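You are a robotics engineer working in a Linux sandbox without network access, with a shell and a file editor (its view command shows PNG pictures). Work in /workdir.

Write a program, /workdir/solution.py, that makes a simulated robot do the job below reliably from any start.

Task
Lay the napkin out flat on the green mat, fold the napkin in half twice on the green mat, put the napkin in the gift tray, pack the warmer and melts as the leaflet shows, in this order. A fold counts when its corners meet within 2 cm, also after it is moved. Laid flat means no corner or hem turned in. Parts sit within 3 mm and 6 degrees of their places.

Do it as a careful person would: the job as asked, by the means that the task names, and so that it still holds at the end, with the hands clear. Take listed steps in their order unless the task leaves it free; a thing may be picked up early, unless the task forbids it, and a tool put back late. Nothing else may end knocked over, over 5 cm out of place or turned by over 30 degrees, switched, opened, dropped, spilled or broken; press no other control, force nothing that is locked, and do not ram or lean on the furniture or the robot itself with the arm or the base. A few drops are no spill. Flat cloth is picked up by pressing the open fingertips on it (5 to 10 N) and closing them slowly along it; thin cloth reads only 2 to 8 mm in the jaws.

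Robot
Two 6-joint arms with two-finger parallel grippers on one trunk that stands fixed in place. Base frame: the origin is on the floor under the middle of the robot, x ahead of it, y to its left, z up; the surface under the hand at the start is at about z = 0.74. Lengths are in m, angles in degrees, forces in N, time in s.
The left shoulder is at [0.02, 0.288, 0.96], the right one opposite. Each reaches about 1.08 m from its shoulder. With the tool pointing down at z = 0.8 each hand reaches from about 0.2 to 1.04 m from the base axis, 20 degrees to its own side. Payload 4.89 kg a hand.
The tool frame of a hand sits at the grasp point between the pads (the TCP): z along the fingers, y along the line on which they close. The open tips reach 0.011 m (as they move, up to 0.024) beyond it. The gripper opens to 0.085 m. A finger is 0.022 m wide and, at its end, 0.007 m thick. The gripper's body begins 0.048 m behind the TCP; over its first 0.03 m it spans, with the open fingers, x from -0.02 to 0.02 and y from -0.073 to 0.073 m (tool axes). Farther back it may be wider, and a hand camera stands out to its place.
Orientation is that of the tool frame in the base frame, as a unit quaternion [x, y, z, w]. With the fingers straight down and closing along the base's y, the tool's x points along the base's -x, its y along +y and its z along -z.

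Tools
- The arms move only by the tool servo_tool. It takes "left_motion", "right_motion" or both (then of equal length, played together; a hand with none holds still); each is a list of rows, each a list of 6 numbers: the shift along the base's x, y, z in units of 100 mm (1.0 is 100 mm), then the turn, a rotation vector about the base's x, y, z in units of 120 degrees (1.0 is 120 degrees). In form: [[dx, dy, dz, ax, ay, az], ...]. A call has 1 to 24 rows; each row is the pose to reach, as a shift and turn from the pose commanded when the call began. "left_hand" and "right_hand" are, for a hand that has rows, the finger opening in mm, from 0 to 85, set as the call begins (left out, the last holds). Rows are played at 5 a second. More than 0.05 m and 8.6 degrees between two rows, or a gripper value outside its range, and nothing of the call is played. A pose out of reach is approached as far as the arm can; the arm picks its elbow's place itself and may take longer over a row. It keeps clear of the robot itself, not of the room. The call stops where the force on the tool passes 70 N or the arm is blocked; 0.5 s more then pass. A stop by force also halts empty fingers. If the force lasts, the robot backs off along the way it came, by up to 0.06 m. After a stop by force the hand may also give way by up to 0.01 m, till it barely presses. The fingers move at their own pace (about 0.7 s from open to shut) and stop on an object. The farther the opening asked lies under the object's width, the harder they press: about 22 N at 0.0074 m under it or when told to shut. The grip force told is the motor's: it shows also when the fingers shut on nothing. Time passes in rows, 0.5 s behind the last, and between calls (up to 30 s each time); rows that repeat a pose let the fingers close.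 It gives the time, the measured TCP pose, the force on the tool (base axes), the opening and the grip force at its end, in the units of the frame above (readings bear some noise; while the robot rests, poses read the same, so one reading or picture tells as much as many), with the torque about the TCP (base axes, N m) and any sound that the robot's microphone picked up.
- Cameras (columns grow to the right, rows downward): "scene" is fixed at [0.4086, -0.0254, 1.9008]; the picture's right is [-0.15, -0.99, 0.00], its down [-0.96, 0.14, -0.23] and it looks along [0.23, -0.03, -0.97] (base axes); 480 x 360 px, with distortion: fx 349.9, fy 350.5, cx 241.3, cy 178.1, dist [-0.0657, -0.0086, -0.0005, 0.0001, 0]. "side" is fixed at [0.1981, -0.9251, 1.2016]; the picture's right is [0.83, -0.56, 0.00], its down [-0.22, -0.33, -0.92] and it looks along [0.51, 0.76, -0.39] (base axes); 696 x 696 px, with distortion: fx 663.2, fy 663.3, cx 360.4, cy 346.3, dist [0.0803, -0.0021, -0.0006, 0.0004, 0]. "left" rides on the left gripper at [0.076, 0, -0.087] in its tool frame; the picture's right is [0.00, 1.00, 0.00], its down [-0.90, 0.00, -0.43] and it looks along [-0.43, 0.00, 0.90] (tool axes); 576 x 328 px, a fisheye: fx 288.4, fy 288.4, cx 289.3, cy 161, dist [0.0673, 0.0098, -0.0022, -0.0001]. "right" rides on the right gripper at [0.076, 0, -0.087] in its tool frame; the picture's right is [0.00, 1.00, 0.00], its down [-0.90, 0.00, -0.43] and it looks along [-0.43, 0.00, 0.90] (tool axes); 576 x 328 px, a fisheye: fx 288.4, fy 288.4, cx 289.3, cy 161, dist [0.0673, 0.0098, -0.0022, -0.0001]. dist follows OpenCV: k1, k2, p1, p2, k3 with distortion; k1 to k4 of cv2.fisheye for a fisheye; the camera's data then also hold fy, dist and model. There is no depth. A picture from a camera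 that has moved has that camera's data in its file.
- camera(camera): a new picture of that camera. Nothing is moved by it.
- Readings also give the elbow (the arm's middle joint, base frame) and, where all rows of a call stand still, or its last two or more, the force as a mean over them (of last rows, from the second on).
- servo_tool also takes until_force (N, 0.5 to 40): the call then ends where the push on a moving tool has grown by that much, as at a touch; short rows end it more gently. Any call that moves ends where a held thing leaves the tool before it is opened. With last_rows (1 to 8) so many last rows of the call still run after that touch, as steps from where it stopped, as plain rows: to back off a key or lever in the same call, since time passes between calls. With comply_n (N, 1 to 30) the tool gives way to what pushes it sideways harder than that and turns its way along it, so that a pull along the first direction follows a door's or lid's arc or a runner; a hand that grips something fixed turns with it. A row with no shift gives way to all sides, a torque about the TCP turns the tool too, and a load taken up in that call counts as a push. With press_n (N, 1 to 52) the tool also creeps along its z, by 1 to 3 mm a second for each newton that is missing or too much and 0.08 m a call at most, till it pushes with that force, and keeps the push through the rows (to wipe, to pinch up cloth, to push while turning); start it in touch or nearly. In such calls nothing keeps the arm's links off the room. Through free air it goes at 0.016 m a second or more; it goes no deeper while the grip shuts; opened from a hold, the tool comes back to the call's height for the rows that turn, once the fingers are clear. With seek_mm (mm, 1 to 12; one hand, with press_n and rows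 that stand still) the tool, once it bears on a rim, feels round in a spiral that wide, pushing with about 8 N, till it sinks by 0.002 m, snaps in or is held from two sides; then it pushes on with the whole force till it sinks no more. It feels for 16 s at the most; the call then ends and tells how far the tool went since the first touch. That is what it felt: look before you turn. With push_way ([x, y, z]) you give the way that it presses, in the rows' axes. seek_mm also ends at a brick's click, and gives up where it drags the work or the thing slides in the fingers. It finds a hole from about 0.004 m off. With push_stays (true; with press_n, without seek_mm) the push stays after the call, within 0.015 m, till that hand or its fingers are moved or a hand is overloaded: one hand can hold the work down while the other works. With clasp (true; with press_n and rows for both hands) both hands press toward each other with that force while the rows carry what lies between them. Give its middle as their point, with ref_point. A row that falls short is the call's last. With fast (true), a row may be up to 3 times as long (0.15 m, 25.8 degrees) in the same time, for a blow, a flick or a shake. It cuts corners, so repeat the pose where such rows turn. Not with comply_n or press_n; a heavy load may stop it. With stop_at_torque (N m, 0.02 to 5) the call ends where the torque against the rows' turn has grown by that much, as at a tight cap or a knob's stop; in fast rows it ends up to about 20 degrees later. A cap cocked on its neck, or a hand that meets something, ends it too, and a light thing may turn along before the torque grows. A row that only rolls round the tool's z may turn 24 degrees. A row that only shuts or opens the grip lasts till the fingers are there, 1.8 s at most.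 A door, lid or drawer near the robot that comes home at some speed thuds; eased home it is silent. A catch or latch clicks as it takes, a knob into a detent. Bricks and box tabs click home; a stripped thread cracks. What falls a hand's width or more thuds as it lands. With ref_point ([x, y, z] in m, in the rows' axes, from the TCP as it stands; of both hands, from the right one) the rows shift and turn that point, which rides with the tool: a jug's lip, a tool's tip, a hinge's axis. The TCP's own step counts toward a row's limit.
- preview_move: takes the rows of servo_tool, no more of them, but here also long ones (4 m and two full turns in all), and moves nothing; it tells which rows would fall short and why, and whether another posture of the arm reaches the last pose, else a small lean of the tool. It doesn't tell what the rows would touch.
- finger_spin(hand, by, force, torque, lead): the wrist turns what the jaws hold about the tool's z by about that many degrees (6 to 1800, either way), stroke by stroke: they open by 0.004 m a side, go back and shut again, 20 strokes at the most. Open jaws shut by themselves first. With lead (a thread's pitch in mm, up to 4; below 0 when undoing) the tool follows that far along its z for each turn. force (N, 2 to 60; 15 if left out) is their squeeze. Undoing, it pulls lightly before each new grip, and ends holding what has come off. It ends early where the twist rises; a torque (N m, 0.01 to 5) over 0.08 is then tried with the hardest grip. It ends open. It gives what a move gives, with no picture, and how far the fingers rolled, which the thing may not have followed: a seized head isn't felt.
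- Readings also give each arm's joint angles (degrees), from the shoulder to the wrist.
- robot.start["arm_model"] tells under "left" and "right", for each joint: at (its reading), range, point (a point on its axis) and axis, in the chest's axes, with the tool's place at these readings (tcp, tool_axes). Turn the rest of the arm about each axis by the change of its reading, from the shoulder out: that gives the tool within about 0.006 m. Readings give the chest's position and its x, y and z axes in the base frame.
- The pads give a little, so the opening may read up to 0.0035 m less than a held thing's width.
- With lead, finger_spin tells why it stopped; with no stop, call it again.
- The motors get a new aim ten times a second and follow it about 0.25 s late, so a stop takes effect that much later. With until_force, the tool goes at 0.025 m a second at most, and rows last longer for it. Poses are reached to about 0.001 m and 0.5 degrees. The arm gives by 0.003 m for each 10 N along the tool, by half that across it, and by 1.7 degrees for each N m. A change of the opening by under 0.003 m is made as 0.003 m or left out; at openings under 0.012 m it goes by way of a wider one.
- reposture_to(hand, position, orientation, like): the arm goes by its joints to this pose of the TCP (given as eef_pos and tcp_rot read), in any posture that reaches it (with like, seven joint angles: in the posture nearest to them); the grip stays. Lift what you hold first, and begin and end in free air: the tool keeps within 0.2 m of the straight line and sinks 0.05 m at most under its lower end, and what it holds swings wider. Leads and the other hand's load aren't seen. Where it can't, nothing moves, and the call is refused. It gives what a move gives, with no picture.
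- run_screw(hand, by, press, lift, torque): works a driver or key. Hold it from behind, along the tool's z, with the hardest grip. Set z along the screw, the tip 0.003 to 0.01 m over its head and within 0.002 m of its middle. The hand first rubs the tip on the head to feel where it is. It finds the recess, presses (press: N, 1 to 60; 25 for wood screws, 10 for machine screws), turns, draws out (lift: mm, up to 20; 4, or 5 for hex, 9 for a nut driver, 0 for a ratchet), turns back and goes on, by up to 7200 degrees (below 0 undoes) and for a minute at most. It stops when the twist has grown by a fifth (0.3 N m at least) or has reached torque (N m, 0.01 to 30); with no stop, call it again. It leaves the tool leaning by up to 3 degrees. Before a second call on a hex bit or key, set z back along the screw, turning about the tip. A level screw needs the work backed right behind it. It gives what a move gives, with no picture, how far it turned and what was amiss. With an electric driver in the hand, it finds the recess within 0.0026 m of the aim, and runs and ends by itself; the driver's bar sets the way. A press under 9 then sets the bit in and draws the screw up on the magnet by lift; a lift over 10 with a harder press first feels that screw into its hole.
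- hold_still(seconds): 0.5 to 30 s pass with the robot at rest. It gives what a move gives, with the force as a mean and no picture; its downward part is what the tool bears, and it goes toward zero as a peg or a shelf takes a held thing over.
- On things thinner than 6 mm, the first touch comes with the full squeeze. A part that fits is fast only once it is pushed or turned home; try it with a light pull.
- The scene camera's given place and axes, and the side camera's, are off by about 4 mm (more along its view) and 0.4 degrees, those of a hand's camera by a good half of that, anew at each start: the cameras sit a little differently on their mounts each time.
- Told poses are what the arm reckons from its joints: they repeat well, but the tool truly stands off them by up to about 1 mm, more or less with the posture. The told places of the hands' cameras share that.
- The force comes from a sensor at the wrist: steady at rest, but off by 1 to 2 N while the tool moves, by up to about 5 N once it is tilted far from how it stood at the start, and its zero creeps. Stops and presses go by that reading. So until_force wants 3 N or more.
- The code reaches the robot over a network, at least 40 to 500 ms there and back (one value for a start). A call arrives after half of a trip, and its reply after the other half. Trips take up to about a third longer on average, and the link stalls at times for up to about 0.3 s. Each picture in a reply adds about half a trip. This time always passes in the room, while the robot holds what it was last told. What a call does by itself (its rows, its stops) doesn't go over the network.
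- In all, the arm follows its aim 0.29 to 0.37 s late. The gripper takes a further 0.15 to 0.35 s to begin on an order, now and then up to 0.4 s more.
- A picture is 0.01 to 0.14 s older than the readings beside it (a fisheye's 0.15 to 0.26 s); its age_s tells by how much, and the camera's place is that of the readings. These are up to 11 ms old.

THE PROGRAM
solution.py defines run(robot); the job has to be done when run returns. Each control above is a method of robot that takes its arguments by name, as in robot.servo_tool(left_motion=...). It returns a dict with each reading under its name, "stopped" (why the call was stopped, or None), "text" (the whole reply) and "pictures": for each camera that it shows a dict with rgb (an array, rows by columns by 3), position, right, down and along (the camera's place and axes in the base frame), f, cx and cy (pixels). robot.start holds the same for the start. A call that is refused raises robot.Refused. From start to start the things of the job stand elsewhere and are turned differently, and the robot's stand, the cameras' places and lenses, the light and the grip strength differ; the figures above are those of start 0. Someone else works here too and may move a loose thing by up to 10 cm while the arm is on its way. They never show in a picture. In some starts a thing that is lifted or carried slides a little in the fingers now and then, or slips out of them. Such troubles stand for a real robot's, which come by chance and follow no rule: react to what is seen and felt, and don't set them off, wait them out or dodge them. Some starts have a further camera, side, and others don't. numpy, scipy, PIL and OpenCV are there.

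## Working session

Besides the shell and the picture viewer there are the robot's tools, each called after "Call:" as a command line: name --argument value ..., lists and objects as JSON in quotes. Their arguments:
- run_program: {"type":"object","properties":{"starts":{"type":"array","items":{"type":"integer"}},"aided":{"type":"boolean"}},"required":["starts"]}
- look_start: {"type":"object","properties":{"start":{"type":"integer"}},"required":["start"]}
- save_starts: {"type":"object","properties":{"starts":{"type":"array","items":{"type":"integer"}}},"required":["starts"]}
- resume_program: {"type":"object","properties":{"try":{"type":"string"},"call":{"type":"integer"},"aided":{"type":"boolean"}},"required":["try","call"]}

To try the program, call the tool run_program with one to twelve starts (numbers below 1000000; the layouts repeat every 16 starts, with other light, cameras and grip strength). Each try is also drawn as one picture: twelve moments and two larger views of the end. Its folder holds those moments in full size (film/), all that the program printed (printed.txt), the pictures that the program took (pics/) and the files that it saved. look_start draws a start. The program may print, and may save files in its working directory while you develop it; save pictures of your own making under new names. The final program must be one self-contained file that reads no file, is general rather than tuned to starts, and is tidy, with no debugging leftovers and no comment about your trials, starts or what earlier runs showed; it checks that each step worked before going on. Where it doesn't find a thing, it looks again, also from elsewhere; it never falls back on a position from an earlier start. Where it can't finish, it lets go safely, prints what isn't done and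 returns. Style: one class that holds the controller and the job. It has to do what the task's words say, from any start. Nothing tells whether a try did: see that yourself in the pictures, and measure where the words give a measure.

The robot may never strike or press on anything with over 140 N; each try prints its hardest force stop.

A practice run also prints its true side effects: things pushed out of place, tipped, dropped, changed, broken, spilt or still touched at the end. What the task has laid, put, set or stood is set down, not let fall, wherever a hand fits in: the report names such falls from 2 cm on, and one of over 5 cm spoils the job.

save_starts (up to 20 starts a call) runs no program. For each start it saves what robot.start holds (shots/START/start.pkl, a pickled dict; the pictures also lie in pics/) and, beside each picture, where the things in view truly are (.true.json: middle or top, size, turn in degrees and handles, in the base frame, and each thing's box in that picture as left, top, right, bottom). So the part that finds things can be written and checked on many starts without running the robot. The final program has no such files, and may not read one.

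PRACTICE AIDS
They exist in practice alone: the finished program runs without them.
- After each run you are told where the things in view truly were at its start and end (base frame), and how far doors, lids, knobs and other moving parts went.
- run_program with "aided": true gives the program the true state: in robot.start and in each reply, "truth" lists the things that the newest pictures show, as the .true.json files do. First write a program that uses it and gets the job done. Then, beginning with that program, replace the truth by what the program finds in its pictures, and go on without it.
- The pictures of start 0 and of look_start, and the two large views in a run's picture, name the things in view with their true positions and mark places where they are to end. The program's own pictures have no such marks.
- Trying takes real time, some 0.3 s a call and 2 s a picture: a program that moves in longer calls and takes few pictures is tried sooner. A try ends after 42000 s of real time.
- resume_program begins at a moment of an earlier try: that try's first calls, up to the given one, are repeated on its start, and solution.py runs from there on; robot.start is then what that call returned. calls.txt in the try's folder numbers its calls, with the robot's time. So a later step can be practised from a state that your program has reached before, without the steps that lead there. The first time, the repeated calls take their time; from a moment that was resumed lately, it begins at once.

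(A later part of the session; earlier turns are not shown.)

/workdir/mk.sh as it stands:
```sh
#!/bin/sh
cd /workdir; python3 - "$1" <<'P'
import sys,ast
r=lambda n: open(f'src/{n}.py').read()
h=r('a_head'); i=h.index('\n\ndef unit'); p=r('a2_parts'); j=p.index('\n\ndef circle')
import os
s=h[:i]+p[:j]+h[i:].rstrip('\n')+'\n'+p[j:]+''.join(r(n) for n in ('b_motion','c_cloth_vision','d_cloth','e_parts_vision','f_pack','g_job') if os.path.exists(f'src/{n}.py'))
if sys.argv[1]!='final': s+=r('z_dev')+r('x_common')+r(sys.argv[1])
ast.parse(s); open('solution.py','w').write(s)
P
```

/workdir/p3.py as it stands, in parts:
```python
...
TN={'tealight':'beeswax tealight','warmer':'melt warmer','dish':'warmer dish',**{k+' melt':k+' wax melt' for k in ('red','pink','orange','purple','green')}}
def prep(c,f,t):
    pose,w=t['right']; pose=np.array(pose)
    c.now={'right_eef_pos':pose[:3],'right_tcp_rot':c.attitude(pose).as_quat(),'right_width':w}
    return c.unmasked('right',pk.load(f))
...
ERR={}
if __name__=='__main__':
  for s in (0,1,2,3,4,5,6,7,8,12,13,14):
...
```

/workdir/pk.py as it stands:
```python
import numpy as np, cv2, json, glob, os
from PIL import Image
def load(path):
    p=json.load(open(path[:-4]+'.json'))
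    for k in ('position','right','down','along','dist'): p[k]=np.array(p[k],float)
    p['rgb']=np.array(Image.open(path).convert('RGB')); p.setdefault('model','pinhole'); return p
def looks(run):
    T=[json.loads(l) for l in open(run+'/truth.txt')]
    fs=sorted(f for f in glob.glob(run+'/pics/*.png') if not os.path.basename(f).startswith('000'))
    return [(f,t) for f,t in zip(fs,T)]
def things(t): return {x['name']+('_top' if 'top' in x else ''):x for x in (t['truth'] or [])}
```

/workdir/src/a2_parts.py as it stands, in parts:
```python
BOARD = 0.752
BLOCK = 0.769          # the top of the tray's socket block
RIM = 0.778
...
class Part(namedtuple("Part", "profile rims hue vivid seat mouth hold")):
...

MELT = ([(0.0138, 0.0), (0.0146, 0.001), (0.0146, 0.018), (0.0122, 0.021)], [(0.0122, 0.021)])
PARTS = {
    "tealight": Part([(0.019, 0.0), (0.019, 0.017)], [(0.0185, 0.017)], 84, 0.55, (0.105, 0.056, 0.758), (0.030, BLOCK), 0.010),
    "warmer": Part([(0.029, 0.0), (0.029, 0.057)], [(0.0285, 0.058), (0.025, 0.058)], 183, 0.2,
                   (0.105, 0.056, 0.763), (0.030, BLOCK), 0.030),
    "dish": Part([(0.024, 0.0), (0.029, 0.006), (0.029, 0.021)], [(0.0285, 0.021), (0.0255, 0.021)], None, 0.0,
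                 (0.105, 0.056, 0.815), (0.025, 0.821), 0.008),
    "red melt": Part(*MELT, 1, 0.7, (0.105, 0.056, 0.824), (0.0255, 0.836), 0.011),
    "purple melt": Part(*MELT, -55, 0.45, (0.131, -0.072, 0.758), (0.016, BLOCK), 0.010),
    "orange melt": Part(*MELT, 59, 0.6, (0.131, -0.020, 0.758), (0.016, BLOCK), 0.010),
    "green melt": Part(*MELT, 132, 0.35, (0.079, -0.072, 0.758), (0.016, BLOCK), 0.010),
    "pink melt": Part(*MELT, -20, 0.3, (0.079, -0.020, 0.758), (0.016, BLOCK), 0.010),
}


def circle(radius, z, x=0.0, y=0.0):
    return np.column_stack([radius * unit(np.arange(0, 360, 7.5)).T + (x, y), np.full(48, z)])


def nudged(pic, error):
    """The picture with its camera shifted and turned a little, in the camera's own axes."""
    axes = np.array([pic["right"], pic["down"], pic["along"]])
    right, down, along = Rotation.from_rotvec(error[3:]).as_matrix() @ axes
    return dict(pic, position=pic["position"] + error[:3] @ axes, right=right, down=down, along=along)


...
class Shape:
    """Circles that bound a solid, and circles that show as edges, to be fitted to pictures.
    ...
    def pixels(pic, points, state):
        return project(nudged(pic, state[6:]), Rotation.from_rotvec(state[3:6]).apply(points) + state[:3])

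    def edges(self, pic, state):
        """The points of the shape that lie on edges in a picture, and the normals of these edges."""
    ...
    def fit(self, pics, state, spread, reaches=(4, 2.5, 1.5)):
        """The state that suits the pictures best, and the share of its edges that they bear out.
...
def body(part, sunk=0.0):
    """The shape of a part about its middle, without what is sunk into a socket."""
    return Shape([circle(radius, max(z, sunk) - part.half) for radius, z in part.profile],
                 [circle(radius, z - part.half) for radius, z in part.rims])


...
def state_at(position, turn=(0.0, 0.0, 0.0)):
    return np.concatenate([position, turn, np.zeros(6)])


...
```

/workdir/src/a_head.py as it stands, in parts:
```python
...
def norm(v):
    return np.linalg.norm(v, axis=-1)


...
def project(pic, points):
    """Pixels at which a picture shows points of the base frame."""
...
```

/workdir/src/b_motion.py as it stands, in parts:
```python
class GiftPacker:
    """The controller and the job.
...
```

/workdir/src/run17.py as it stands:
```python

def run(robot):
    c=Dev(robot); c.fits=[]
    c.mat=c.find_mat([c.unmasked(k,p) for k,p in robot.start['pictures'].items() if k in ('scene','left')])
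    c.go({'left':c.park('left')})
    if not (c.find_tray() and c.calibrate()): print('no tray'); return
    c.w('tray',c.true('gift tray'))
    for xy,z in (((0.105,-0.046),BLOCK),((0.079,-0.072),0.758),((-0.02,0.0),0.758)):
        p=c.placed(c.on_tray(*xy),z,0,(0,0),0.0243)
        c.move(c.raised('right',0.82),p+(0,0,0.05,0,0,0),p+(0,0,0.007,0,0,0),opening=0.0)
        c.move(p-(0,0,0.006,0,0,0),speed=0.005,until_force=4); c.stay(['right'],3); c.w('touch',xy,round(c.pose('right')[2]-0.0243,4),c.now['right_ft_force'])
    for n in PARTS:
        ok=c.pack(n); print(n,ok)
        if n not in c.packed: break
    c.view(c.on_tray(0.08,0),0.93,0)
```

```bash
cd /workdir
grep -E 'touch|calib' runs/028_start*/log.txt | cut -c1-200; grep -E ' P |mouth|short|TEXT|STOP' runs/028_start2/log.txt | sed -E 's/\[[0-9]+s /[/; s/np.float64//g' | cut -c1-230
```

```text
runs/028_start0/log.txt:[64s c26.4] calib [632.4, -255.8, 0.0, 0.0, 0.0, -9.5, 0.8, -0.0, 1.0, 8.1, -3.7, -6.7] 0.8436951714922831
runs/028_start0/log.txt:[83s c34.2] touch (0.105, -0.046) 0.7718 [0.0, -0.3, 0.2]
runs/028_start0/log.txt:[97s c38.8] touch (0.079, -0.072) 0.7649 [-0.5, -0.1, 1.0]
runs/028_start0/log.txt:[112s c45.1] touch (-0.02, 0.0) 0.7578 [-0.2, -0.2, 0.2]
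runs/028_start0/log.txt:[696s c267.4]       TEXT the right tool went since the first touch: [-0.0016, -0.001, -0.0042]
runs/028_start0/log.txt:[876s c314.1]       TEXT the right tool went since the first touch: [-0.0008, -0.0008, -0.0051]
runs/028_start0/log.txt:[1223s c406.0]       TEXT the right tool went since the first touch: [0.0001, -0.0002, -0.005]
runs/028_start12/log.txt:[63s c24.8] calib [531.2, -106.5, 0.0, 0.0, 0.0, -5.3, 0.1, -0.3, -0.9, 8.7, 1.0, -3.9] 0.8229831195018525
runs/028_start12/log.txt:[81s c31.9] touch (0.105, -0.046) 0.7713 [-0.5, -0.1, -0.2]
runs/028_start12/log.txt:[93s c36.2] touch (0.079, -0.072) 0.7645 [-0.1, 0.1, -0.2]
runs/028_start12/log.txt:[108s c42.3] touch (-0.02, 0.0) 0.7571 [-1.2, -0.5, 3.4]
runs/028_start12/log.txt:[924s c324.0]       TEXT the right tool went since the first touch: [0.003, 0.001, -0.0042]
runs/028_start12/log.txt:[1127s c372.2]       TEXT the right tool went since the first touch: [0.0017, -0.0011, -0.0053]
runs/028_start2/log.txt:[56s c23.6] calib [682.1, -207.6, 0.0, 0.0, 0.0, -4.8, -1.2, -2.1, -2.7, 5.8, -4.5, -4.7] 0.8821749853458876
runs/028_start2/log.txt:[74s c30.7] touch (0.105, -0.046) 0.7715 [0.1, -0.2, 0.6]
runs/028_start2/log.txt:[87s c34.6] touch (0.079, -0.072) 0.7645 [-0.5, -0.4, 1.7]
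runs/028_start2/log.txt:[101s c40.4] touch (-0.02, 0.0) 0.7576 [0.0, -0.4, 0.3]
runs/028_start2/log.txt:[746s c268.6]       TEXT the right tool went since the first touch: [0.0018, 0.0013, 0.0]
runs/028_start2/log.txt:[910s c310.2]       TEXT the right tool went since the first touch: [-0.0005, 0.0006, -0.0055]
runs/028_start2/log.txt:[1079s c351.9]       TEXT the right tool went since the first touch: [0.0002, 0.0002, -0.0051]
runs/028_start2/log.txt:[1252s c398.7]       TEXT the right tool went since the first touch: [0.0017, -0.0005, -0.0056]
runs/028_start5/log.txt:[62s c24.7] calib [732.6, -106.5, 0.0, 0.0, 0.0, -2.0, -0.0, -1.6, -4.0, 2.6, 2.9, -0.9] 0.8753613686519377
runs/028_start5/log.txt:[79s c31.9] touch (0.105, -0.046) 0.7721 [0.2, 0.5, 0.3]
runs/028_start5/log.txt:[93s c36.1] touch (0.079, -0.072) 0.7651 [0.4, 0.4, 0.4]
runs/028_start5/log.txt:[108s c42.0] touch (-0.02, 0.0) 0.758 [0.5, 0.4, 0.4]
runs/028_start5/log.txt:[754s c276.9]       TEXT the right tool went since the first touch: [-0.002, -0.0013, 0.0001]
runs/028_start5/log.txt:[929s c320.7]       TEXT the right tool went since the first touch: [-0.0001, -0.0007, -0.0056]
runs/028_start5/log.txt:[1141s c368.5]       TEXT the right tool went since the first touch: [-0.0011, -0.0012, -0.0049]
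runs/028_start5/log.txt:[1304s c414.1]       TEXT the right tool went since the first touch: [-0.0011, -0.0024, 0.0001]
[c29.4]    servo_tool {'until_force': 4, 'right_motion': 15} STOP stopped in row 9 (right hand): the force on the tool changed by as much as was asked; the commanded pose now lies on the row's line, as far along as the tool got |r
[c29.4]       TEXT stopped in row 9 (right hand): the force on the tool changed by as much as was asked; the commanded pose now lies on the row's line, as far along as the tool got
[c33.4]    servo_tool {'until_force': 4, 'right_motion': 14} STOP stopped in row 3 (right hand): the force on the tool changed by as much as was asked; the commanded pose now lies on the row's line, as far along as the tool got |r
[c33.4]       TEXT stopped in row 3 (right hand): the force on the tool changed by as much as was asked; the commanded pose now lies on the row's line, as far along as the tool got
[c39.2]    servo_tool {'until_force': 4, 'right_motion': 14} STOP stopped in row 11 (right hand): the force on the tool changed by as much as was asked; the commanded pose now lies on the row's line, as far along as the tool got |
[c39.2]       TEXT stopped in row 11 (right hand): the force on the tool changed by as much as was asked; the commanded pose now lies on the row's line, as far along as the tool got
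[c53.6] P tealight stance [589.4, -360.7, 759.8] tilt 6 [((0.71), 6, -169), ((0.7), 6, -169), ((0.71), 6, -168)] TRUE [0.589, -0.36, 0.764] 0 err [0.4, -0.7, -4.2]
[c59.1] P tealight last [589.3, -360.5, 759.8] tilt 6 0.7 TRUE [0.589, -0.36, 0.764] 0 err [0.3, -0.5, -4.2]
[c67.9] mouth [-0.7 -0.9] 0.74
[c67.9] P tealight held [792.5, -142.2, 809.6] tilt 0 [ 0.8 -0.4 -0.5] 0.93 TRUE [0.792, -0.141, 0.814] 1 err [0.5, -1.2, -4.4]
[c72.3]    servo_tool {'until_force': 5, 'right_motion': 12} STOP stopped in row 12 (right hand): the force on the tool changed by as much as was asked; the commanded pose now lies on the row's line, as far along as the tool got |
[c72.3]       TEXT stopped in row 12 (right hand): the force on the tool changed by as much as was asked; the commanded pose now lies on the row's line, as far along as the tool got
[c72.3] short -1.1
[c85.0] P tealight check [787.6, -152.9, 765.3] tilt 1 [ 0.3 -0.8 -1.2] 0.76 TRUE [0.787, -0.152, 0.77] 0 err [0.6, -0.9, -4.7]
[c98.0] P warmer stance [768.5, -397.9, 779.2] tilt 0 [((0.7), 0, -73), ((0.25), 3, 126), ((0.41), 3, -2)] TRUE [0.769, -0.397, 0.781] 0 err [-0.5, -0.9, -1.8]
[c101.7] P warmer last [768.6, -397.8, 779.2] tilt 0 0.74 TRUE [0.769, -0.397, 0.781] 0 err [-0.4, -0.8, -1.8]
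[c109.5] mouth [-1.  -0.3] 0.64
[c109.5] P warmer held [804.2, -152.2, 829.8] tilt 1 [ 0.2 -0.3 -0. ] 0.81 TRUE [0.804, -0.151, 0.831] 1 err [0.2, -1.2, -1.2]
[c113.4]    servo_tool {'until_force': 5, 'right_motion': 9} STOP stopped in row 9 (right hand): the force on the tool changed by as much as was asked; the commanded pose now lies on the row's line, as far along as the tool got |r
[c113.4]       TEXT stopped in row 9 (right hand): the force on the tool changed by as much as was asked; the commanded pose now lies on the row's line, as far along as the tool got
[c113.4] short 0.9
[c124.4] P warmer check [786.5, -153.3, 792.4] tilt 2 [-0.8 -1.2  0.9] 0.61 TRUE [0.787, -0.152, 0.794] 0 err [-0.5, -1.3, -1.6]
[c137.7] P dish stance [768.1, -497.9, 762.8] tilt 2 [((0.69), 3, 170), ((0.68), 3, 156), ((0.69), 2, 173)] TRUE [0.769, -0.497, 0.762] 0 err [-0.9, -0.9, 0.8]
[c141.4] P dish last [767.6, -498.0, 762.8] tilt 2 0.73 TRUE [0.769, -0.497, 0.762] 0 err [-1.4, -1.0, 0.8]
[c150.7] mouth [1.6 0.5] 0.51
[c150.7] P dish held [801.7, -153.3, 867.4] tilt 6 [ 1.9 -0.7 -3.2] 0.4 TRUE [0.805, -0.152, 0.864] 1 err [-3.3, -1.3, 3.4]
[c154.6]    servo_tool {'until_force': 5, 'right_motion': 9} STOP stopped in row 9 (right hand): the force on the tool changed by as much as was asked; the commanded pose now lies on the row's line, as far along as the tool got |r
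[c154.6]       TEXT stopped in row 9 (right hand): the force on the tool changed by as much as was asked; the commanded pose now lies on the row's line, as far along as the tool got
[c154.6] short 1.1
[c165.0] P dish check [787.9, -154.3, 826.0] tilt 2 [ 1.4 -1.   0.5] 0.65 TRUE [0.788, -0.153, 0.826] 0 err [-0.1, -1.3, -0.0]
[c178.1] P red melt stance [567.8, -590.0, 753.4] tilt 90 [((0.34), 11, 173), ((0.4), 8, 147), ((0.39), 7, 165), ((0.39), 13, -111), ((0.39), 15, -42), ((0.58), 43, -4), ((0.42), 11, 111), ((0.5), 65, 93), ((0.37), 29, 157), ((0.3
[c182.5] P red melt last [568.1, -590.2, 753.4] tilt 90 0.71 TRUE [0.568, -0.589, 0.755] 90 err [0.1, -1.2, -1.6]
[c193.2]    servo_tool {'until_force': 4, 'right_motion': 11} STOP stopped in row 9 (right hand): the force on the tool changed by as much as was asked; the commanded pose now lies on the row's line, as far along as the tool got |
[c193.2]       TEXT stopped in row 9 (right hand): the force on the tool changed by as much as was asked; the commanded pose now lies on the row's line, as far along as the tool got
[c209.3] P red melt stance [741.1, -500.0, 762.0] tilt 3 [((0.71), 3, -25), ((0.71), 2, -23), ((0.7), 3, -35)] TRUE [0.741, -0.499, 0.762] 0 err [0.1, -1.0, -0.0]
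[c212.8] P red melt last [740.9, -500.1, 762.0] tilt 3 0.76 TRUE [0.741, -0.499, 0.762] 0 err [-0.1, -1.1, -0.0]
[c221.1] mouth [-0.3  0.7] 0.61
[c221.1] P red melt held [797.3, -155.0, 876.4] tilt 2 [-0.9 -0.6  1.9] 0.76 TRUE [0.797, -0.154, 0.878] 0 err [0.3, -1.0, -1.6]
[c225.3]    servo_tool {'until_force': 5, 'right_motion': 12} STOP stopped in row 12 (right hand): the force on the tool changed by as much as was asked; the commanded pose now lies on the row's line, as far along as the tool got 
[c225.3]       TEXT stopped in row 12 (right hand): the force on the tool changed by as much as was asked; the commanded pose now lies on the row's line, as far along as the tool got
[c225.3] short 2.2
[c236.0] P red melt check [788.6, -154.6, 836.1] tilt 9 [ 0.7 -0.3  1.6] 0.62 TRUE [0.789, -0.154, 0.836] 0 err [-0.4, -0.6, 0.1]
[c248.9] P purple melt stance [646.0, -381.9, 761.6] tilt 2 [((0.7), 2, -14), ((0.7), 2, -14), ((0.66), 2, -60)] TRUE [0.646, -0.381, 0.762] 0 err [0.0, -0.9, -0.4]
[c252.3] P purple melt last [645.8, -382.0, 761.6] tilt 2 0.7 TRUE [0.646, -0.381, 0.762] 0 err [-0.2, -1.0, -0.4]
[c259.8] mouth [-0.7  0.4] 0.72
[c259.8] P purple melt held [820.0, -280.8, 809.9] tilt 2 [ 0.7 -0.6  1.9] 0.83 TRUE [0.82, -0.28, 0.811] 0 err [0.0, -0.8, -1.1]
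[c262.8]    servo_tool {'until_force': 5, 'right_motion': 11} STOP stopped in row 5 (right hand): the force on the tool changed by as much as was asked; the commanded pose now lies on the row's line, as far along as the tool got |
[c262.8]       TEXT stopped in row 5 (right hand): the force on the tool changed by as much as was asked; the commanded pose now lies on the row's line, as far along as the tool got
[c262.8] short 12.3
[c268.6]    servo_tool {'press_n': 8, 'seek_mm': 4, 'right_motion': 1} STOP stopped in row 1 (right hand): it sank and bears again, or is held from two sides; the commanded pose is now the measured one |r [0.8152, -0.2789, 0.7993]
[c268.6]       TEXT the right tool went since the first touch: [0.0018, 0.0013, 0.0]
[c268.6]       TEXT stopped in row 1 (right hand): it sank and bears again, or is held from two sides; the commanded pose is now the measured one
[c268.6] short 7.2
[c279.6] P purple melt check [815.5, -277.5, 770.7] tilt 8 [2.8 2.8 2.2] 0.37 TRUE [0.814, -0.279, 0.775] 0 err [1.5, 1.5, -4.3]
[c292.6] P orange melt stance [604.9, -455.8, 761.7] tilt 3 [((0.7), 3, -13), ((0.7), 3, -16), ((0.69), 3, -22)] TRUE [0.605, -0.455, 0.762] 0 err [-0.1, -0.8, -0.3]
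[c295.6] P orange melt last [604.7, -455.9, 761.7] tilt 3 0.73 TRUE [0.605, -0.455, 0.762] 0 err [-0.3, -0.9, -0.3]
[c303.9] mouth [1.1 1.5] 0.76
[c303.9] P orange melt held [821.0, -232.9, 811.0] tilt 3 [-0.6 -0.7  0.2] 0.87 TRUE [0.821, -0.232, 0.813] 0 err [0.0, -0.9, -2.0]
[c307.1]    servo_tool {'until_force': 5, 'right_motion': 12} STOP stopped in row 6 (right hand): the force on the tool changed by as much as was asked; the commanded pose now lies on the row's line, as far along as the tool got |
[c307.1]       TEXT stopped in row 6 (right hand): the force on the tool changed by as much as was asked; the commanded pose now lies on the row's line, as far along as the tool got
[c307.1] short 11.3
[c310.2]    servo_tool {'press_n': 8, 'seek_mm': 4, 'right_motion': 1} STOP stopped in row 1 (right hand): it sank and bears again, or is held from two sides; the commanded pose is now the measured one |r [0.813, -0.2271, 0.7979][
[c310.2]       TEXT the right tool went since the first touch: [-0.0005, 0.0006, -0.0055]
[c310.2]       TEXT stopped in row 1 (right hand): it sank and bears again, or is held from two sides; the commanded pose is now the measured one
[c310.2] short 5.8
[c321.9] P orange melt check [814.0, -228.0, 774.0] tilt 14 [1.1 0.2 5.5] 0.49 TRUE [0.813, -0.227, 0.775] 0 err [1.0, -1.0, -1.0]
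[c335.3] P green melt stance [832.0, -412.9, 761.8] tilt 2 [((0.73), 2, -23), ((0.73), 2, -25), ((0.69), 3, -66)] TRUE [0.832, -0.412, 0.762] 0 err [0.0, -0.9, -0.2]
[c338.7] P green melt last [831.7, -413.0, 761.8] tilt 2 0.73 TRUE [0.832, -0.412, 0.762] 0 err [-0.3, -1.0, -0.2]
[c345.9] mouth [2.5 0.5] 0.72
[c345.9] P green melt held [770.1, -280.4, 810.6] tilt 2 [-0.3 -0.6  0.8] 0.81 TRUE [0.77, -0.279, 0.812] 1 err [0.1, -1.4, -1.4]
[c349.0]    servo_tool {'until_force': 5, 'right_motion': 12} STOP stopped in row 6 (right hand): the force on the tool changed by as much as was asked; the commanded pose now lies on the row's line, as far along as the tool got |
[c349.0]       TEXT stopped in row 6 (right hand): the force on the tool changed by as much as was asked; the commanded pose now lies on the row's line, as far along as the tool got
[c349.0] short 11.7
[c351.9]    servo_tool {'press_n': 8, 'seek_mm': 4, 'right_motion': 1} STOP stopped in row 1 (right hand): it sank and bears again, or is held from two sides; the commanded pose is now the measured one |r [0.7621, -0.2793, 0.7983]
[c351.9]       TEXT the right tool went since the first touch: [0.0002, 0.0002, -0.0051]
[c351.9]       TEXT stopped in row 1 (right hand): it sank and bears again, or is held from two sides; the commanded pose is now the measured one
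[c351.9] short 6.2
[c363.0] P green melt check [763.5, -278.9, 772.4] tilt 2 [2.8 1.1 3.9] 0.48 TRUE [0.763, -0.279, 0.775] 0 err [0.5, 0.1, -2.6]
[c376.0] P pink melt stance [614.9, -508.9, 762.4] tilt 2 [((0.69), 2, -31), ((0.68), 2, -28), ((0.65), 5, -44)] TRUE [0.615, -0.508, 0.762] 0 err [-0.1, -0.9, 0.4]
[c379.6] P pink melt last [614.4, -508.7, 762.4] tilt 2 0.66 TRUE [0.615, -0.508, 0.762] 0 err [-0.6, -0.7, 0.4]
[c388.2] mouth [2.1 0.3] 0.93
[c388.2] P pink melt held [767.2, -227.0, 835.8] tilt 4 [ 2.7 -1.9 -3.2] 0.59 TRUE [0.769, -0.224, 0.832] 0 err [-1.8, -3.0, 3.8]
[c391.4]    servo_tool {'until_force': 5, 'right_motion': 11} STOP stopped in row 5 (right hand): the force on the tool changed by as much as was asked; the commanded pose now lies on the row's line, as far along as the tool got |
[c391.4]       TEXT stopped in row 5 (right hand): the force on the tool changed by as much as was asked; the commanded pose now lies on the row's line, as far along as the tool got
[c391.4] short 13.0
[c398.7]    servo_tool {'press_n': 8, 'seek_mm': 4, 'right_motion': 1} STOP stopped in row 1 (right hand): it sank and bears again, or is held from two sides; the commanded pose is now the measured one |r [0.7635, -0.2282, 0.7989]
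[c398.7]       TEXT the right tool went since the first touch: [0.0017, -0.0005, -0.0056]
[c398.7]       TEXT stopped in row 1 (right hand): it sank and bears again, or is held from two sides; the commanded pose is now the measured one
[c398.7] short 6.8
[c410.3] P pink melt check [763.7, -228.5, 773.9] tilt 3 [ 2.7 -0.5  5.4] 0.58 TRUE [0.763, -0.228, 0.775] 0 err [0.7, -0.5, -1.1]
```

View /workdir/runs/028_start2/film.png

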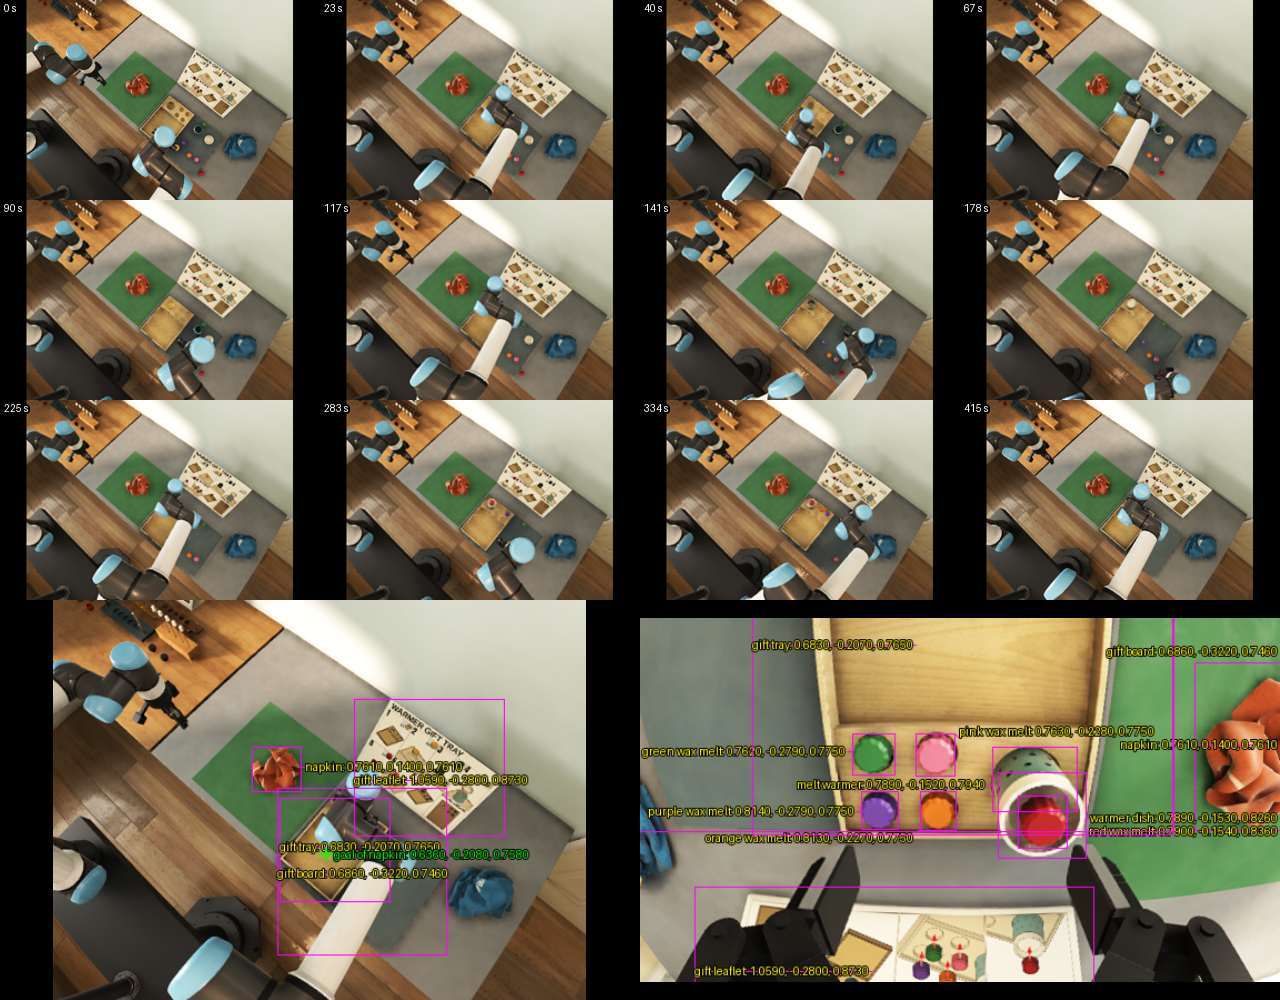

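```bash
cd /workdir; cat > p5.py <<'E'
from p3 import *
import json
S.BLOCK=0.772
G=np.array([0.105,0.055,0.0296,0.0795,0.1305,-0.0205,-0.0715,0.0157])
def shp(g): return Shape([],[circle(g[2],.772,g[0],g[1])]+[circle(g[7],.772,x,y) for x in g[3:5] for y in g[5:7]])
D=[]
for s in (0,2,5,12):
    L=pk.looks(f'runs/028_start{s}'); T=pk.things(L[0][1]); c=GiftPacker(types.SimpleNamespace(start={}))
    D.append((f'028_{s}',[prep(c,*l) for l in L[1:5]],np.array(T['gift tray']['centre'])))
for s in (1,3,4,6,7,8):
    L=pk.looks(f'runs/008_start{s}'); T=pk.things(L[0][1]); c=GiftPacker(types.SimpleNamespace(start={}))
    D.append((f'008_{s}',[prep(c,*l) for l in L[1:4]],np.array(T['gift tray']['centre'])))
SP=[.01,.01,0,0,0,.05,.003,.003,.003,.005,.005,.005]
for it in range(3):
    out=[]; E={}
    for n,ps,tc in D:
        st,q=shp(G).fit(ps,state_at([*tc[:2],0]),SP,(6,4,2.5,1.5)); E[n]=st[6:].tolist()
        if it==2: print(n,(st[:2]-tc[:2])*1000,np.degrees(st[5]).round(2),st[6:9]*1000,np.degrees(st[9:]).round(2).tolist(),round(q,2))
        pp=[nudged(p,st[6:]) for p in ps]; row=[]
        for cx,cy,r in [(G[0],G[1],G[2])]+[(x,y,G[7]) for x in G[3:5] for y in G[5:7]]:
            s0=state_at(st[:3],st[3:6]); s1,_=Shape([],[circle(r,.772,cx,cy)]).fit(pp,s0,[.003,.003]); 
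            rs=[Shape([],[circle(r+d,.772,cx,cy)]).fit(pp,s1,[1e-5],(1.5,))[1] for d in (-.0003,0,.0003)]
            row.append([*(s1[:2]-s0[:2])*1000,0.3*0.5*(rs[0]-rs[2])/(rs[0]-2*rs[1]+rs[2])])
        out.append(row)
    m=np.median(out,0)/1000; print(np.round(m*1000,2).tolist())
    G+=[m[0,0],m[0,1],m[0,2],m[1:3,0].mean(),m[3:,0].mean(),m[[1,3],1].mean(),m[[2,4],1].mean(),m[1:,2].mean()]; print(np.round(G*1000,2).tolist())
json.dump(E,open('err2.json','w'))
E
python3 p5.py
```

```text
[[0.01, -0.26, 0.04], [0.12, 0.43, -0.02], [0.16, -0.3, -0.02], [-0.15, 0.4, 0.02], [-0.09, -0.31, 0.04]]
[105.01, 54.74, 29.64, 79.64, 130.38, -20.09, -71.81, 15.71]
[[0.0, 0.02, -0.01], [-0.02, 0.04, -0.02], [0.02, -0.02, -0.02], [-0.02, 0.01, 0.02], [0.02, -0.02, 0.03]]
[105.01, 54.75, 29.63, 79.64, 130.38, -20.06, -71.83, 15.71]
028_0 [0.2 1.6] -0.49 [0.7 1.7 1.1] [0.3, -0.23, -0.3] 0.88
028_2 [-0.2 -0.4] -0.12 [-1.3 -0.3 -2.7] [0.16, -0.29, -0.12] 0.93
028_5 [0.4 0.7] 0.01 [-0.   0.1 -3.9] [-0.01, 0.16, 0.1] 0.94
028_12 [-1.   0.7] -0.1 [ 0.2  1.5 -0.9] [0.31, 0.05, -0.04] 0.9
008_1 [-0.9 -0.3] -0.37 [-1.2  2.2  1.3] [0.22, 0.09, 0.01] 0.92
008_3 [0.2 1.4] -0.23 [-3.5  0.4 -0.3] [0.38, -0.4, -0.25] 0.89
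008_4 [-1.4  0.5] 0.16 [-1.5  4.4  2.9] [0.05, -0.25, -0.14] 0.93
008_6 [-0.8  0.6] 0.2 [-3.1  2.5  2.9] [0.14, -0.24, -0.15] 0.86
008_7 [0.1 1. ] -0.22 [-0.6 -2.2  2.9] [0.41, -0.32, -0.22] 0.93
008_8 [-0.4  0.8] -0.04 [ 0.7  1.9 -3.4] [0.14, 0.0, 0.01] 0.9
[[0.0, 0.03, 0.01], [-0.02, 0.02, -0.02], [0.0, 0.01, -0.02], [-0.01, -0.01, 0.02], [0.03, 0.0, 0.04]]
[105.01, 54.78, 29.64, 79.63, 130.39, -20.06, -71.83, 15.71]
```

```bash
cd /workdir; python3 - <<'E'
s=open('src/a2_parts.py').read()
s=s.replace("BLOCK = 0.769 ","BLOCK = 0.772 ")
i=s.index('MELT = ('); j=s.index('def circle')
s=s[:i]+'''MELT = ([(0.0138, 0.0), (0.0146, 0.001), (0.0146, 0.018), (0.0122, 0.021)], [(0.0122, 0.021)])
PARTS = {
    "tealight": Part([(0.019, 0.0), (0.019, 0.017)], [(0.0185, 0.017)], 84, 0.55,
                     (0.105, 0.0548, 0.758), (0.0296, BLOCK), 0.011),
    "warmer": Part([(0.029, 0.0), (0.029, 0.058)], [(0.0285, 0.058), (0.025, 0.058)], 183, 0.2,
                   (0.105, 0.0548, 0.765), (0.0296, BLOCK), 0.030),
    "dish": Part([(0.024, 0.0), (0.029, 0.007), (0.029, 0.021)], [(0.0285, 0.021), (0.0255, 0.021)], None, 0.0,
                 (0.105, 0.0548, 0.816), (0.025, 0.823), 0.009),
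    "red melt": Part(*MELT, 1, 0.7, (0.105, 0.0548, 0.826), (0.0255, 0.837), 0.011),
    "purple melt": Part(*MELT, -55, 0.45, (0.1304, -0.0718, 0.765), (0.0157, BLOCK), 0.009),
    "orange melt": Part(*MELT, 59, 0.6, (0.1304, -0.0201, 0.765), (0.0157, BLOCK), 0.009),
    "green melt": Part(*MELT, 132, 0.35, (0.0796, -0.0718, 0.765), (0.0157, BLOCK), 0.009),
    "pink melt": Part(*MELT, -20, 0.3, (0.0796, -0.0201, 0.765), (0.0157, BLOCK), 0.009),
}


'''+s[j:]
open('src/a2_parts.py','w').write(s)
E
./mk.sh run17
cat > p6.py <<'E'
from p3 import *
import json,re
E=json.load(open('err2.json'))
def cases(run,key):
    """(name, kind, pics, truth) in the order of the log"""
    L=pk.looks(run); c=GiftPacker(types.SimpleNamespace(start={})); c.camera_error=np.array(E[key]); n=0; out=[]
    for line in open(run+'/log.txt'):
        m=re.search(r'look right (\d+)',line)
        if m: n=int(m.group(1))
        m=re.search(r'\] P (\w+(?: melt)?) (\w+) ',line)
        if m:
            k=2 if m.group(2) in('stance','check') else 1
            t=pk.things(L[n-1][1]).get(TN[m.group(1)])
            if t: out.append((m.group(1),m.group(2),[prep(c,*l) for l in L[n-k:n]],t))
    return out
if __name__=='__main__':
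  C=[x for s in (0,2,5,12) for x in cases(f'runs/028_start{s}',f'028_{s}')]
  rows=[]
  for name in ('tealight','warmer','dish','red melt','pink melt','orange melt'):
    ims=[]
    for kind,k in (('stance',0),('last',0),('held',0),('check',1)):
        n,_,ps,t=[x for x in C if x[0]==name and x[1]==kind][1]; part=PARTS[n]; p=ps[k]
        cen=np.array(t['centre']); cen[2]+=part.half-t['size'][2]/2
        sh=body(part,part.mouth[1]-part.seat[2] if kind=='check' else 0); st,q=sh.fit(ps,state_at(cen),[.002,.002])
        uv=project(p,cen); r=int(288*part.radius*1.8/norm(cen-p['position'])); o=np.round(uv).astype(int)-r; sc=330/(2*r)
        im=cv2.resize(np.pad(p['rgb'],((200,200),(200,200),(0,0)))[o[1]+200:o[1]+200+2*r,o[0]+200:o[0]+200+2*r],(330,330),interpolation=cv2.INTER_CUBIC)
        for u in sh.pixels(p,sh.edges(p,st)[0],st): cv2.circle(im,tuple(((u-o+.5)*sc).astype(int).tolist()),1,(0,0,255),-1)
        ims.append(im)
    rows.append(np.hstack(ims))
  cv2.imwrite('v/m.png',np.vstack(rows)[...,::-1])
E
python3 p6.py
```

```text
(no output)
```

View /workdir/v/m.png

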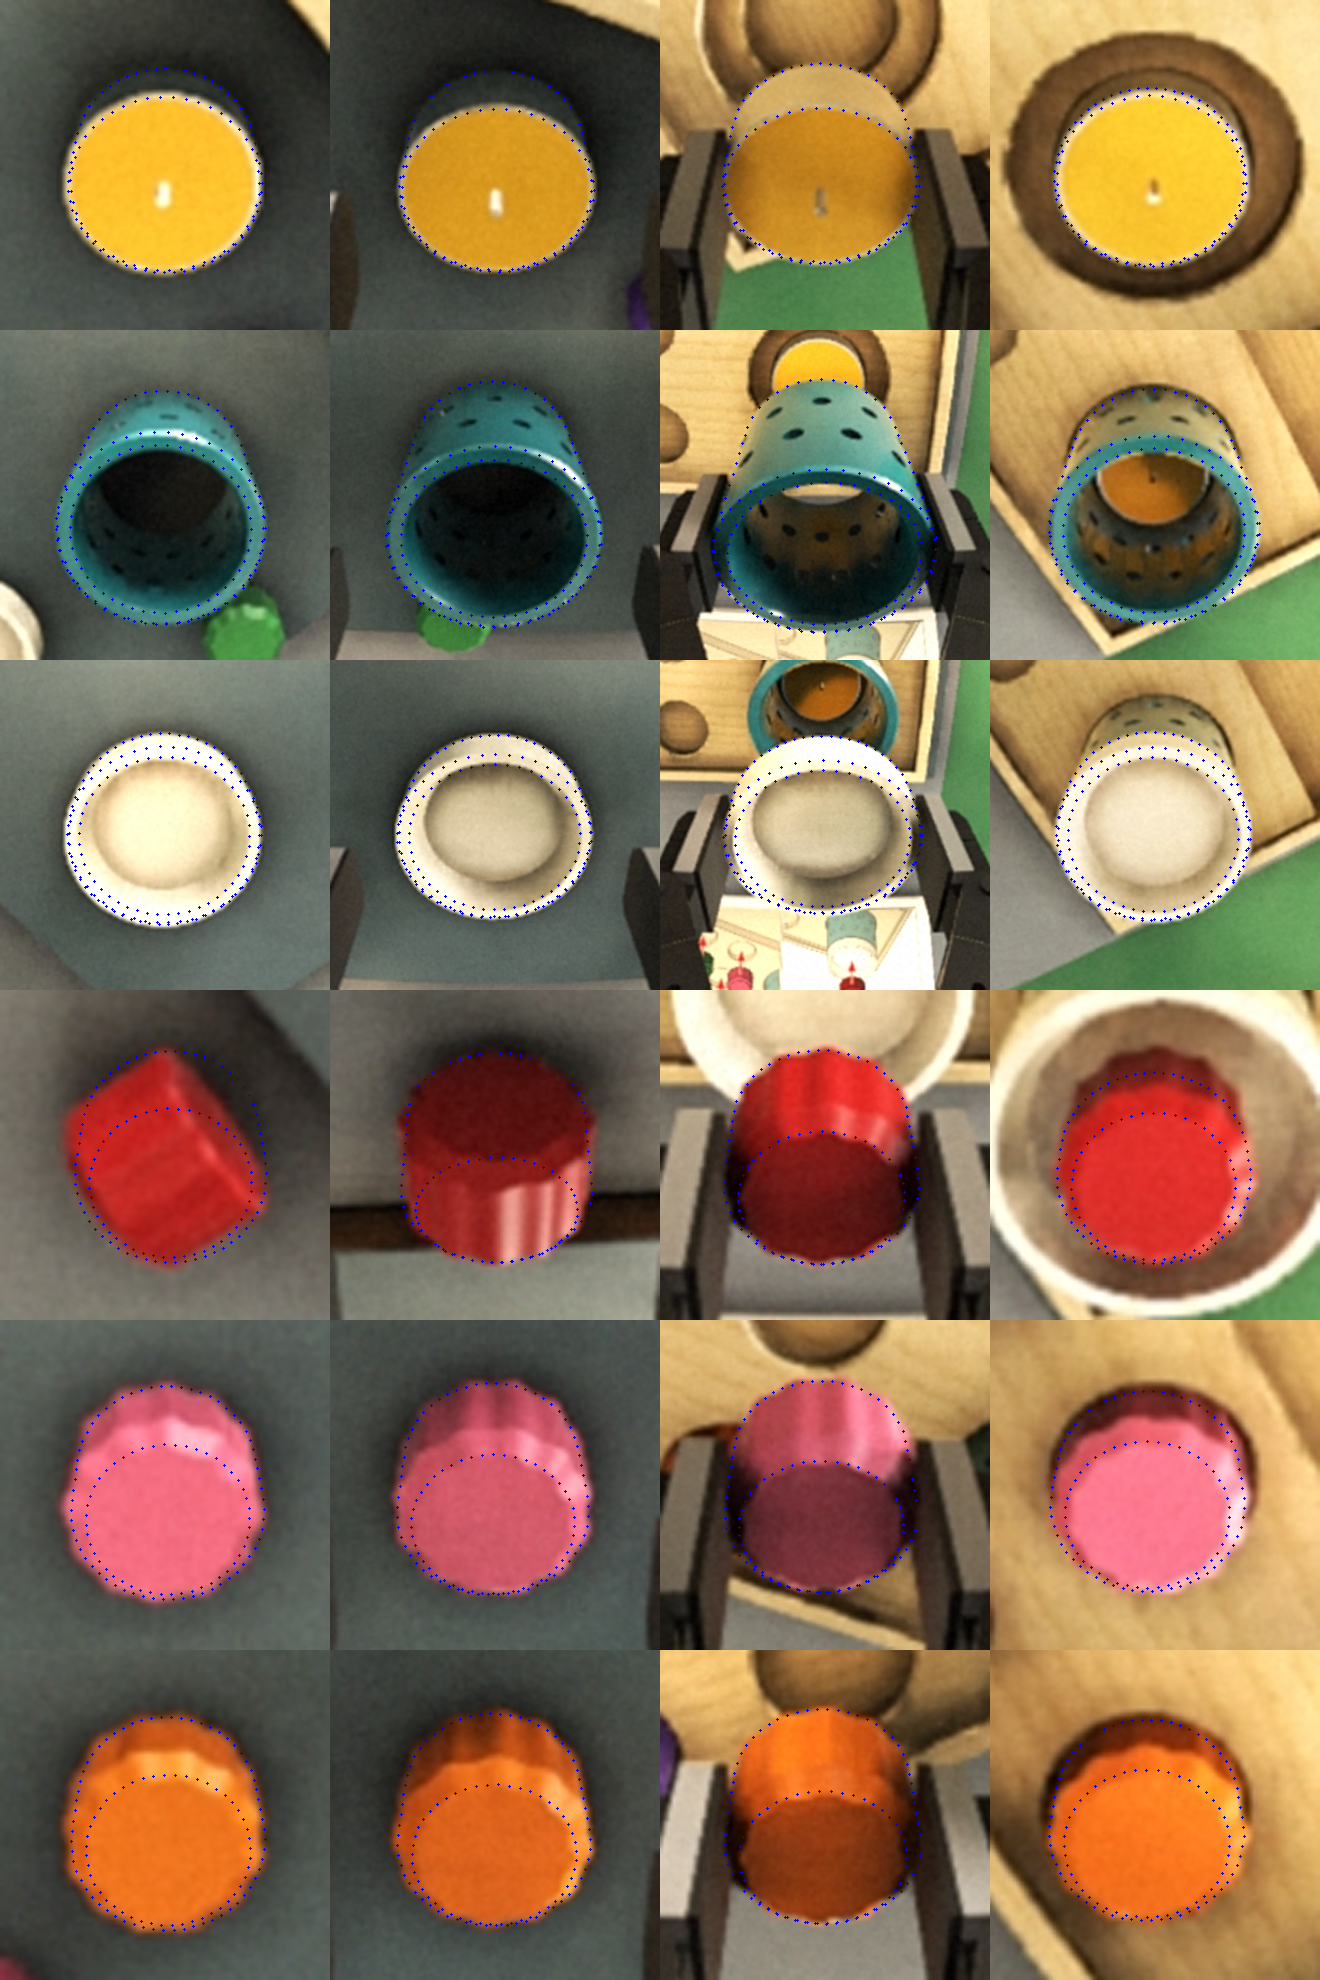

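```bash
cd /workdir; cat > p7.py <<'E'
from p6 import *
C=[x for s in (0,2,5,12) for x in cases(f'runs/028_start{s}',f'028_{s}')]
def mk(kind,v):
    v=np.array(v)/1000
    if kind=='melt': return [(v[0]-.0008,0),(v[0],.001),(v[0],v[1]),(v[2],v[3])],[(v[2],v[3])]
    if kind=='tealight': return [(v[0],0),(v[0],v[1])],[(v[2],v[1])]
    if kind=='warmer': return [(v[0],0),(v[0],v[4])],[(v[1],v[3]),(v[2],v[3])]
    if kind=='dish': return [(.024,0),(v[0],v[4]),(v[0],v[3])],[(v[1],v[3]),(v[2],v[3])]
V={'tealight':[19,16.5,18.7],'warmer':[29,28.5,25,58,57.5],'dish':[29,28.5,24.7,21,7],'melt':[14.7,17.5,12.2,21]}
for kind,v in V.items():
    cs=[x for x in C if x[0].split()[-1]==kind and x[3]['tilt']<5 and x[1] in('stance','last')]
    if kind=='melt': cs=cs[::4]
    def score(v):
        pr,ri=mk(kind,v); q=[]
        sh=Shape([circle(*c) for c in pr],[circle(*c) for c in ri])
        for n,k,ps,t in cs: q.append(sh.fit(ps,state_at([*t['centre'][:2],BOARD]),[.002,.002],(2.5,1.5))[1])
        return np.mean(q)
    best=score(v); print(kind,round(best,3),end=' ')
    for step in (0.6,0.3):
        for i in range(len(v)):
            for d in (step,-step):
                while True:
                    w=list(v); w[i]+=d; q=score(w)
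                    if q>best+0.002: v,best=w,q
                    else: break
    print(np.round(v,1),round(best,3))
E
time python3 p7.py
```

```text
tealight 0.74 [19.  17.1 19. ] 0.763
warmer 0.648 [29.  29.1 24.4 57.4 57.5] 0.803
dish 0.439 [29.3 29.4 25.9 21.3  8.2] 0.814
melt 0.588 [14.4 17.5 14.6 18.9] 0.886
real	0m12.691s
user	0m12.689s
sys	0m0.280s
```

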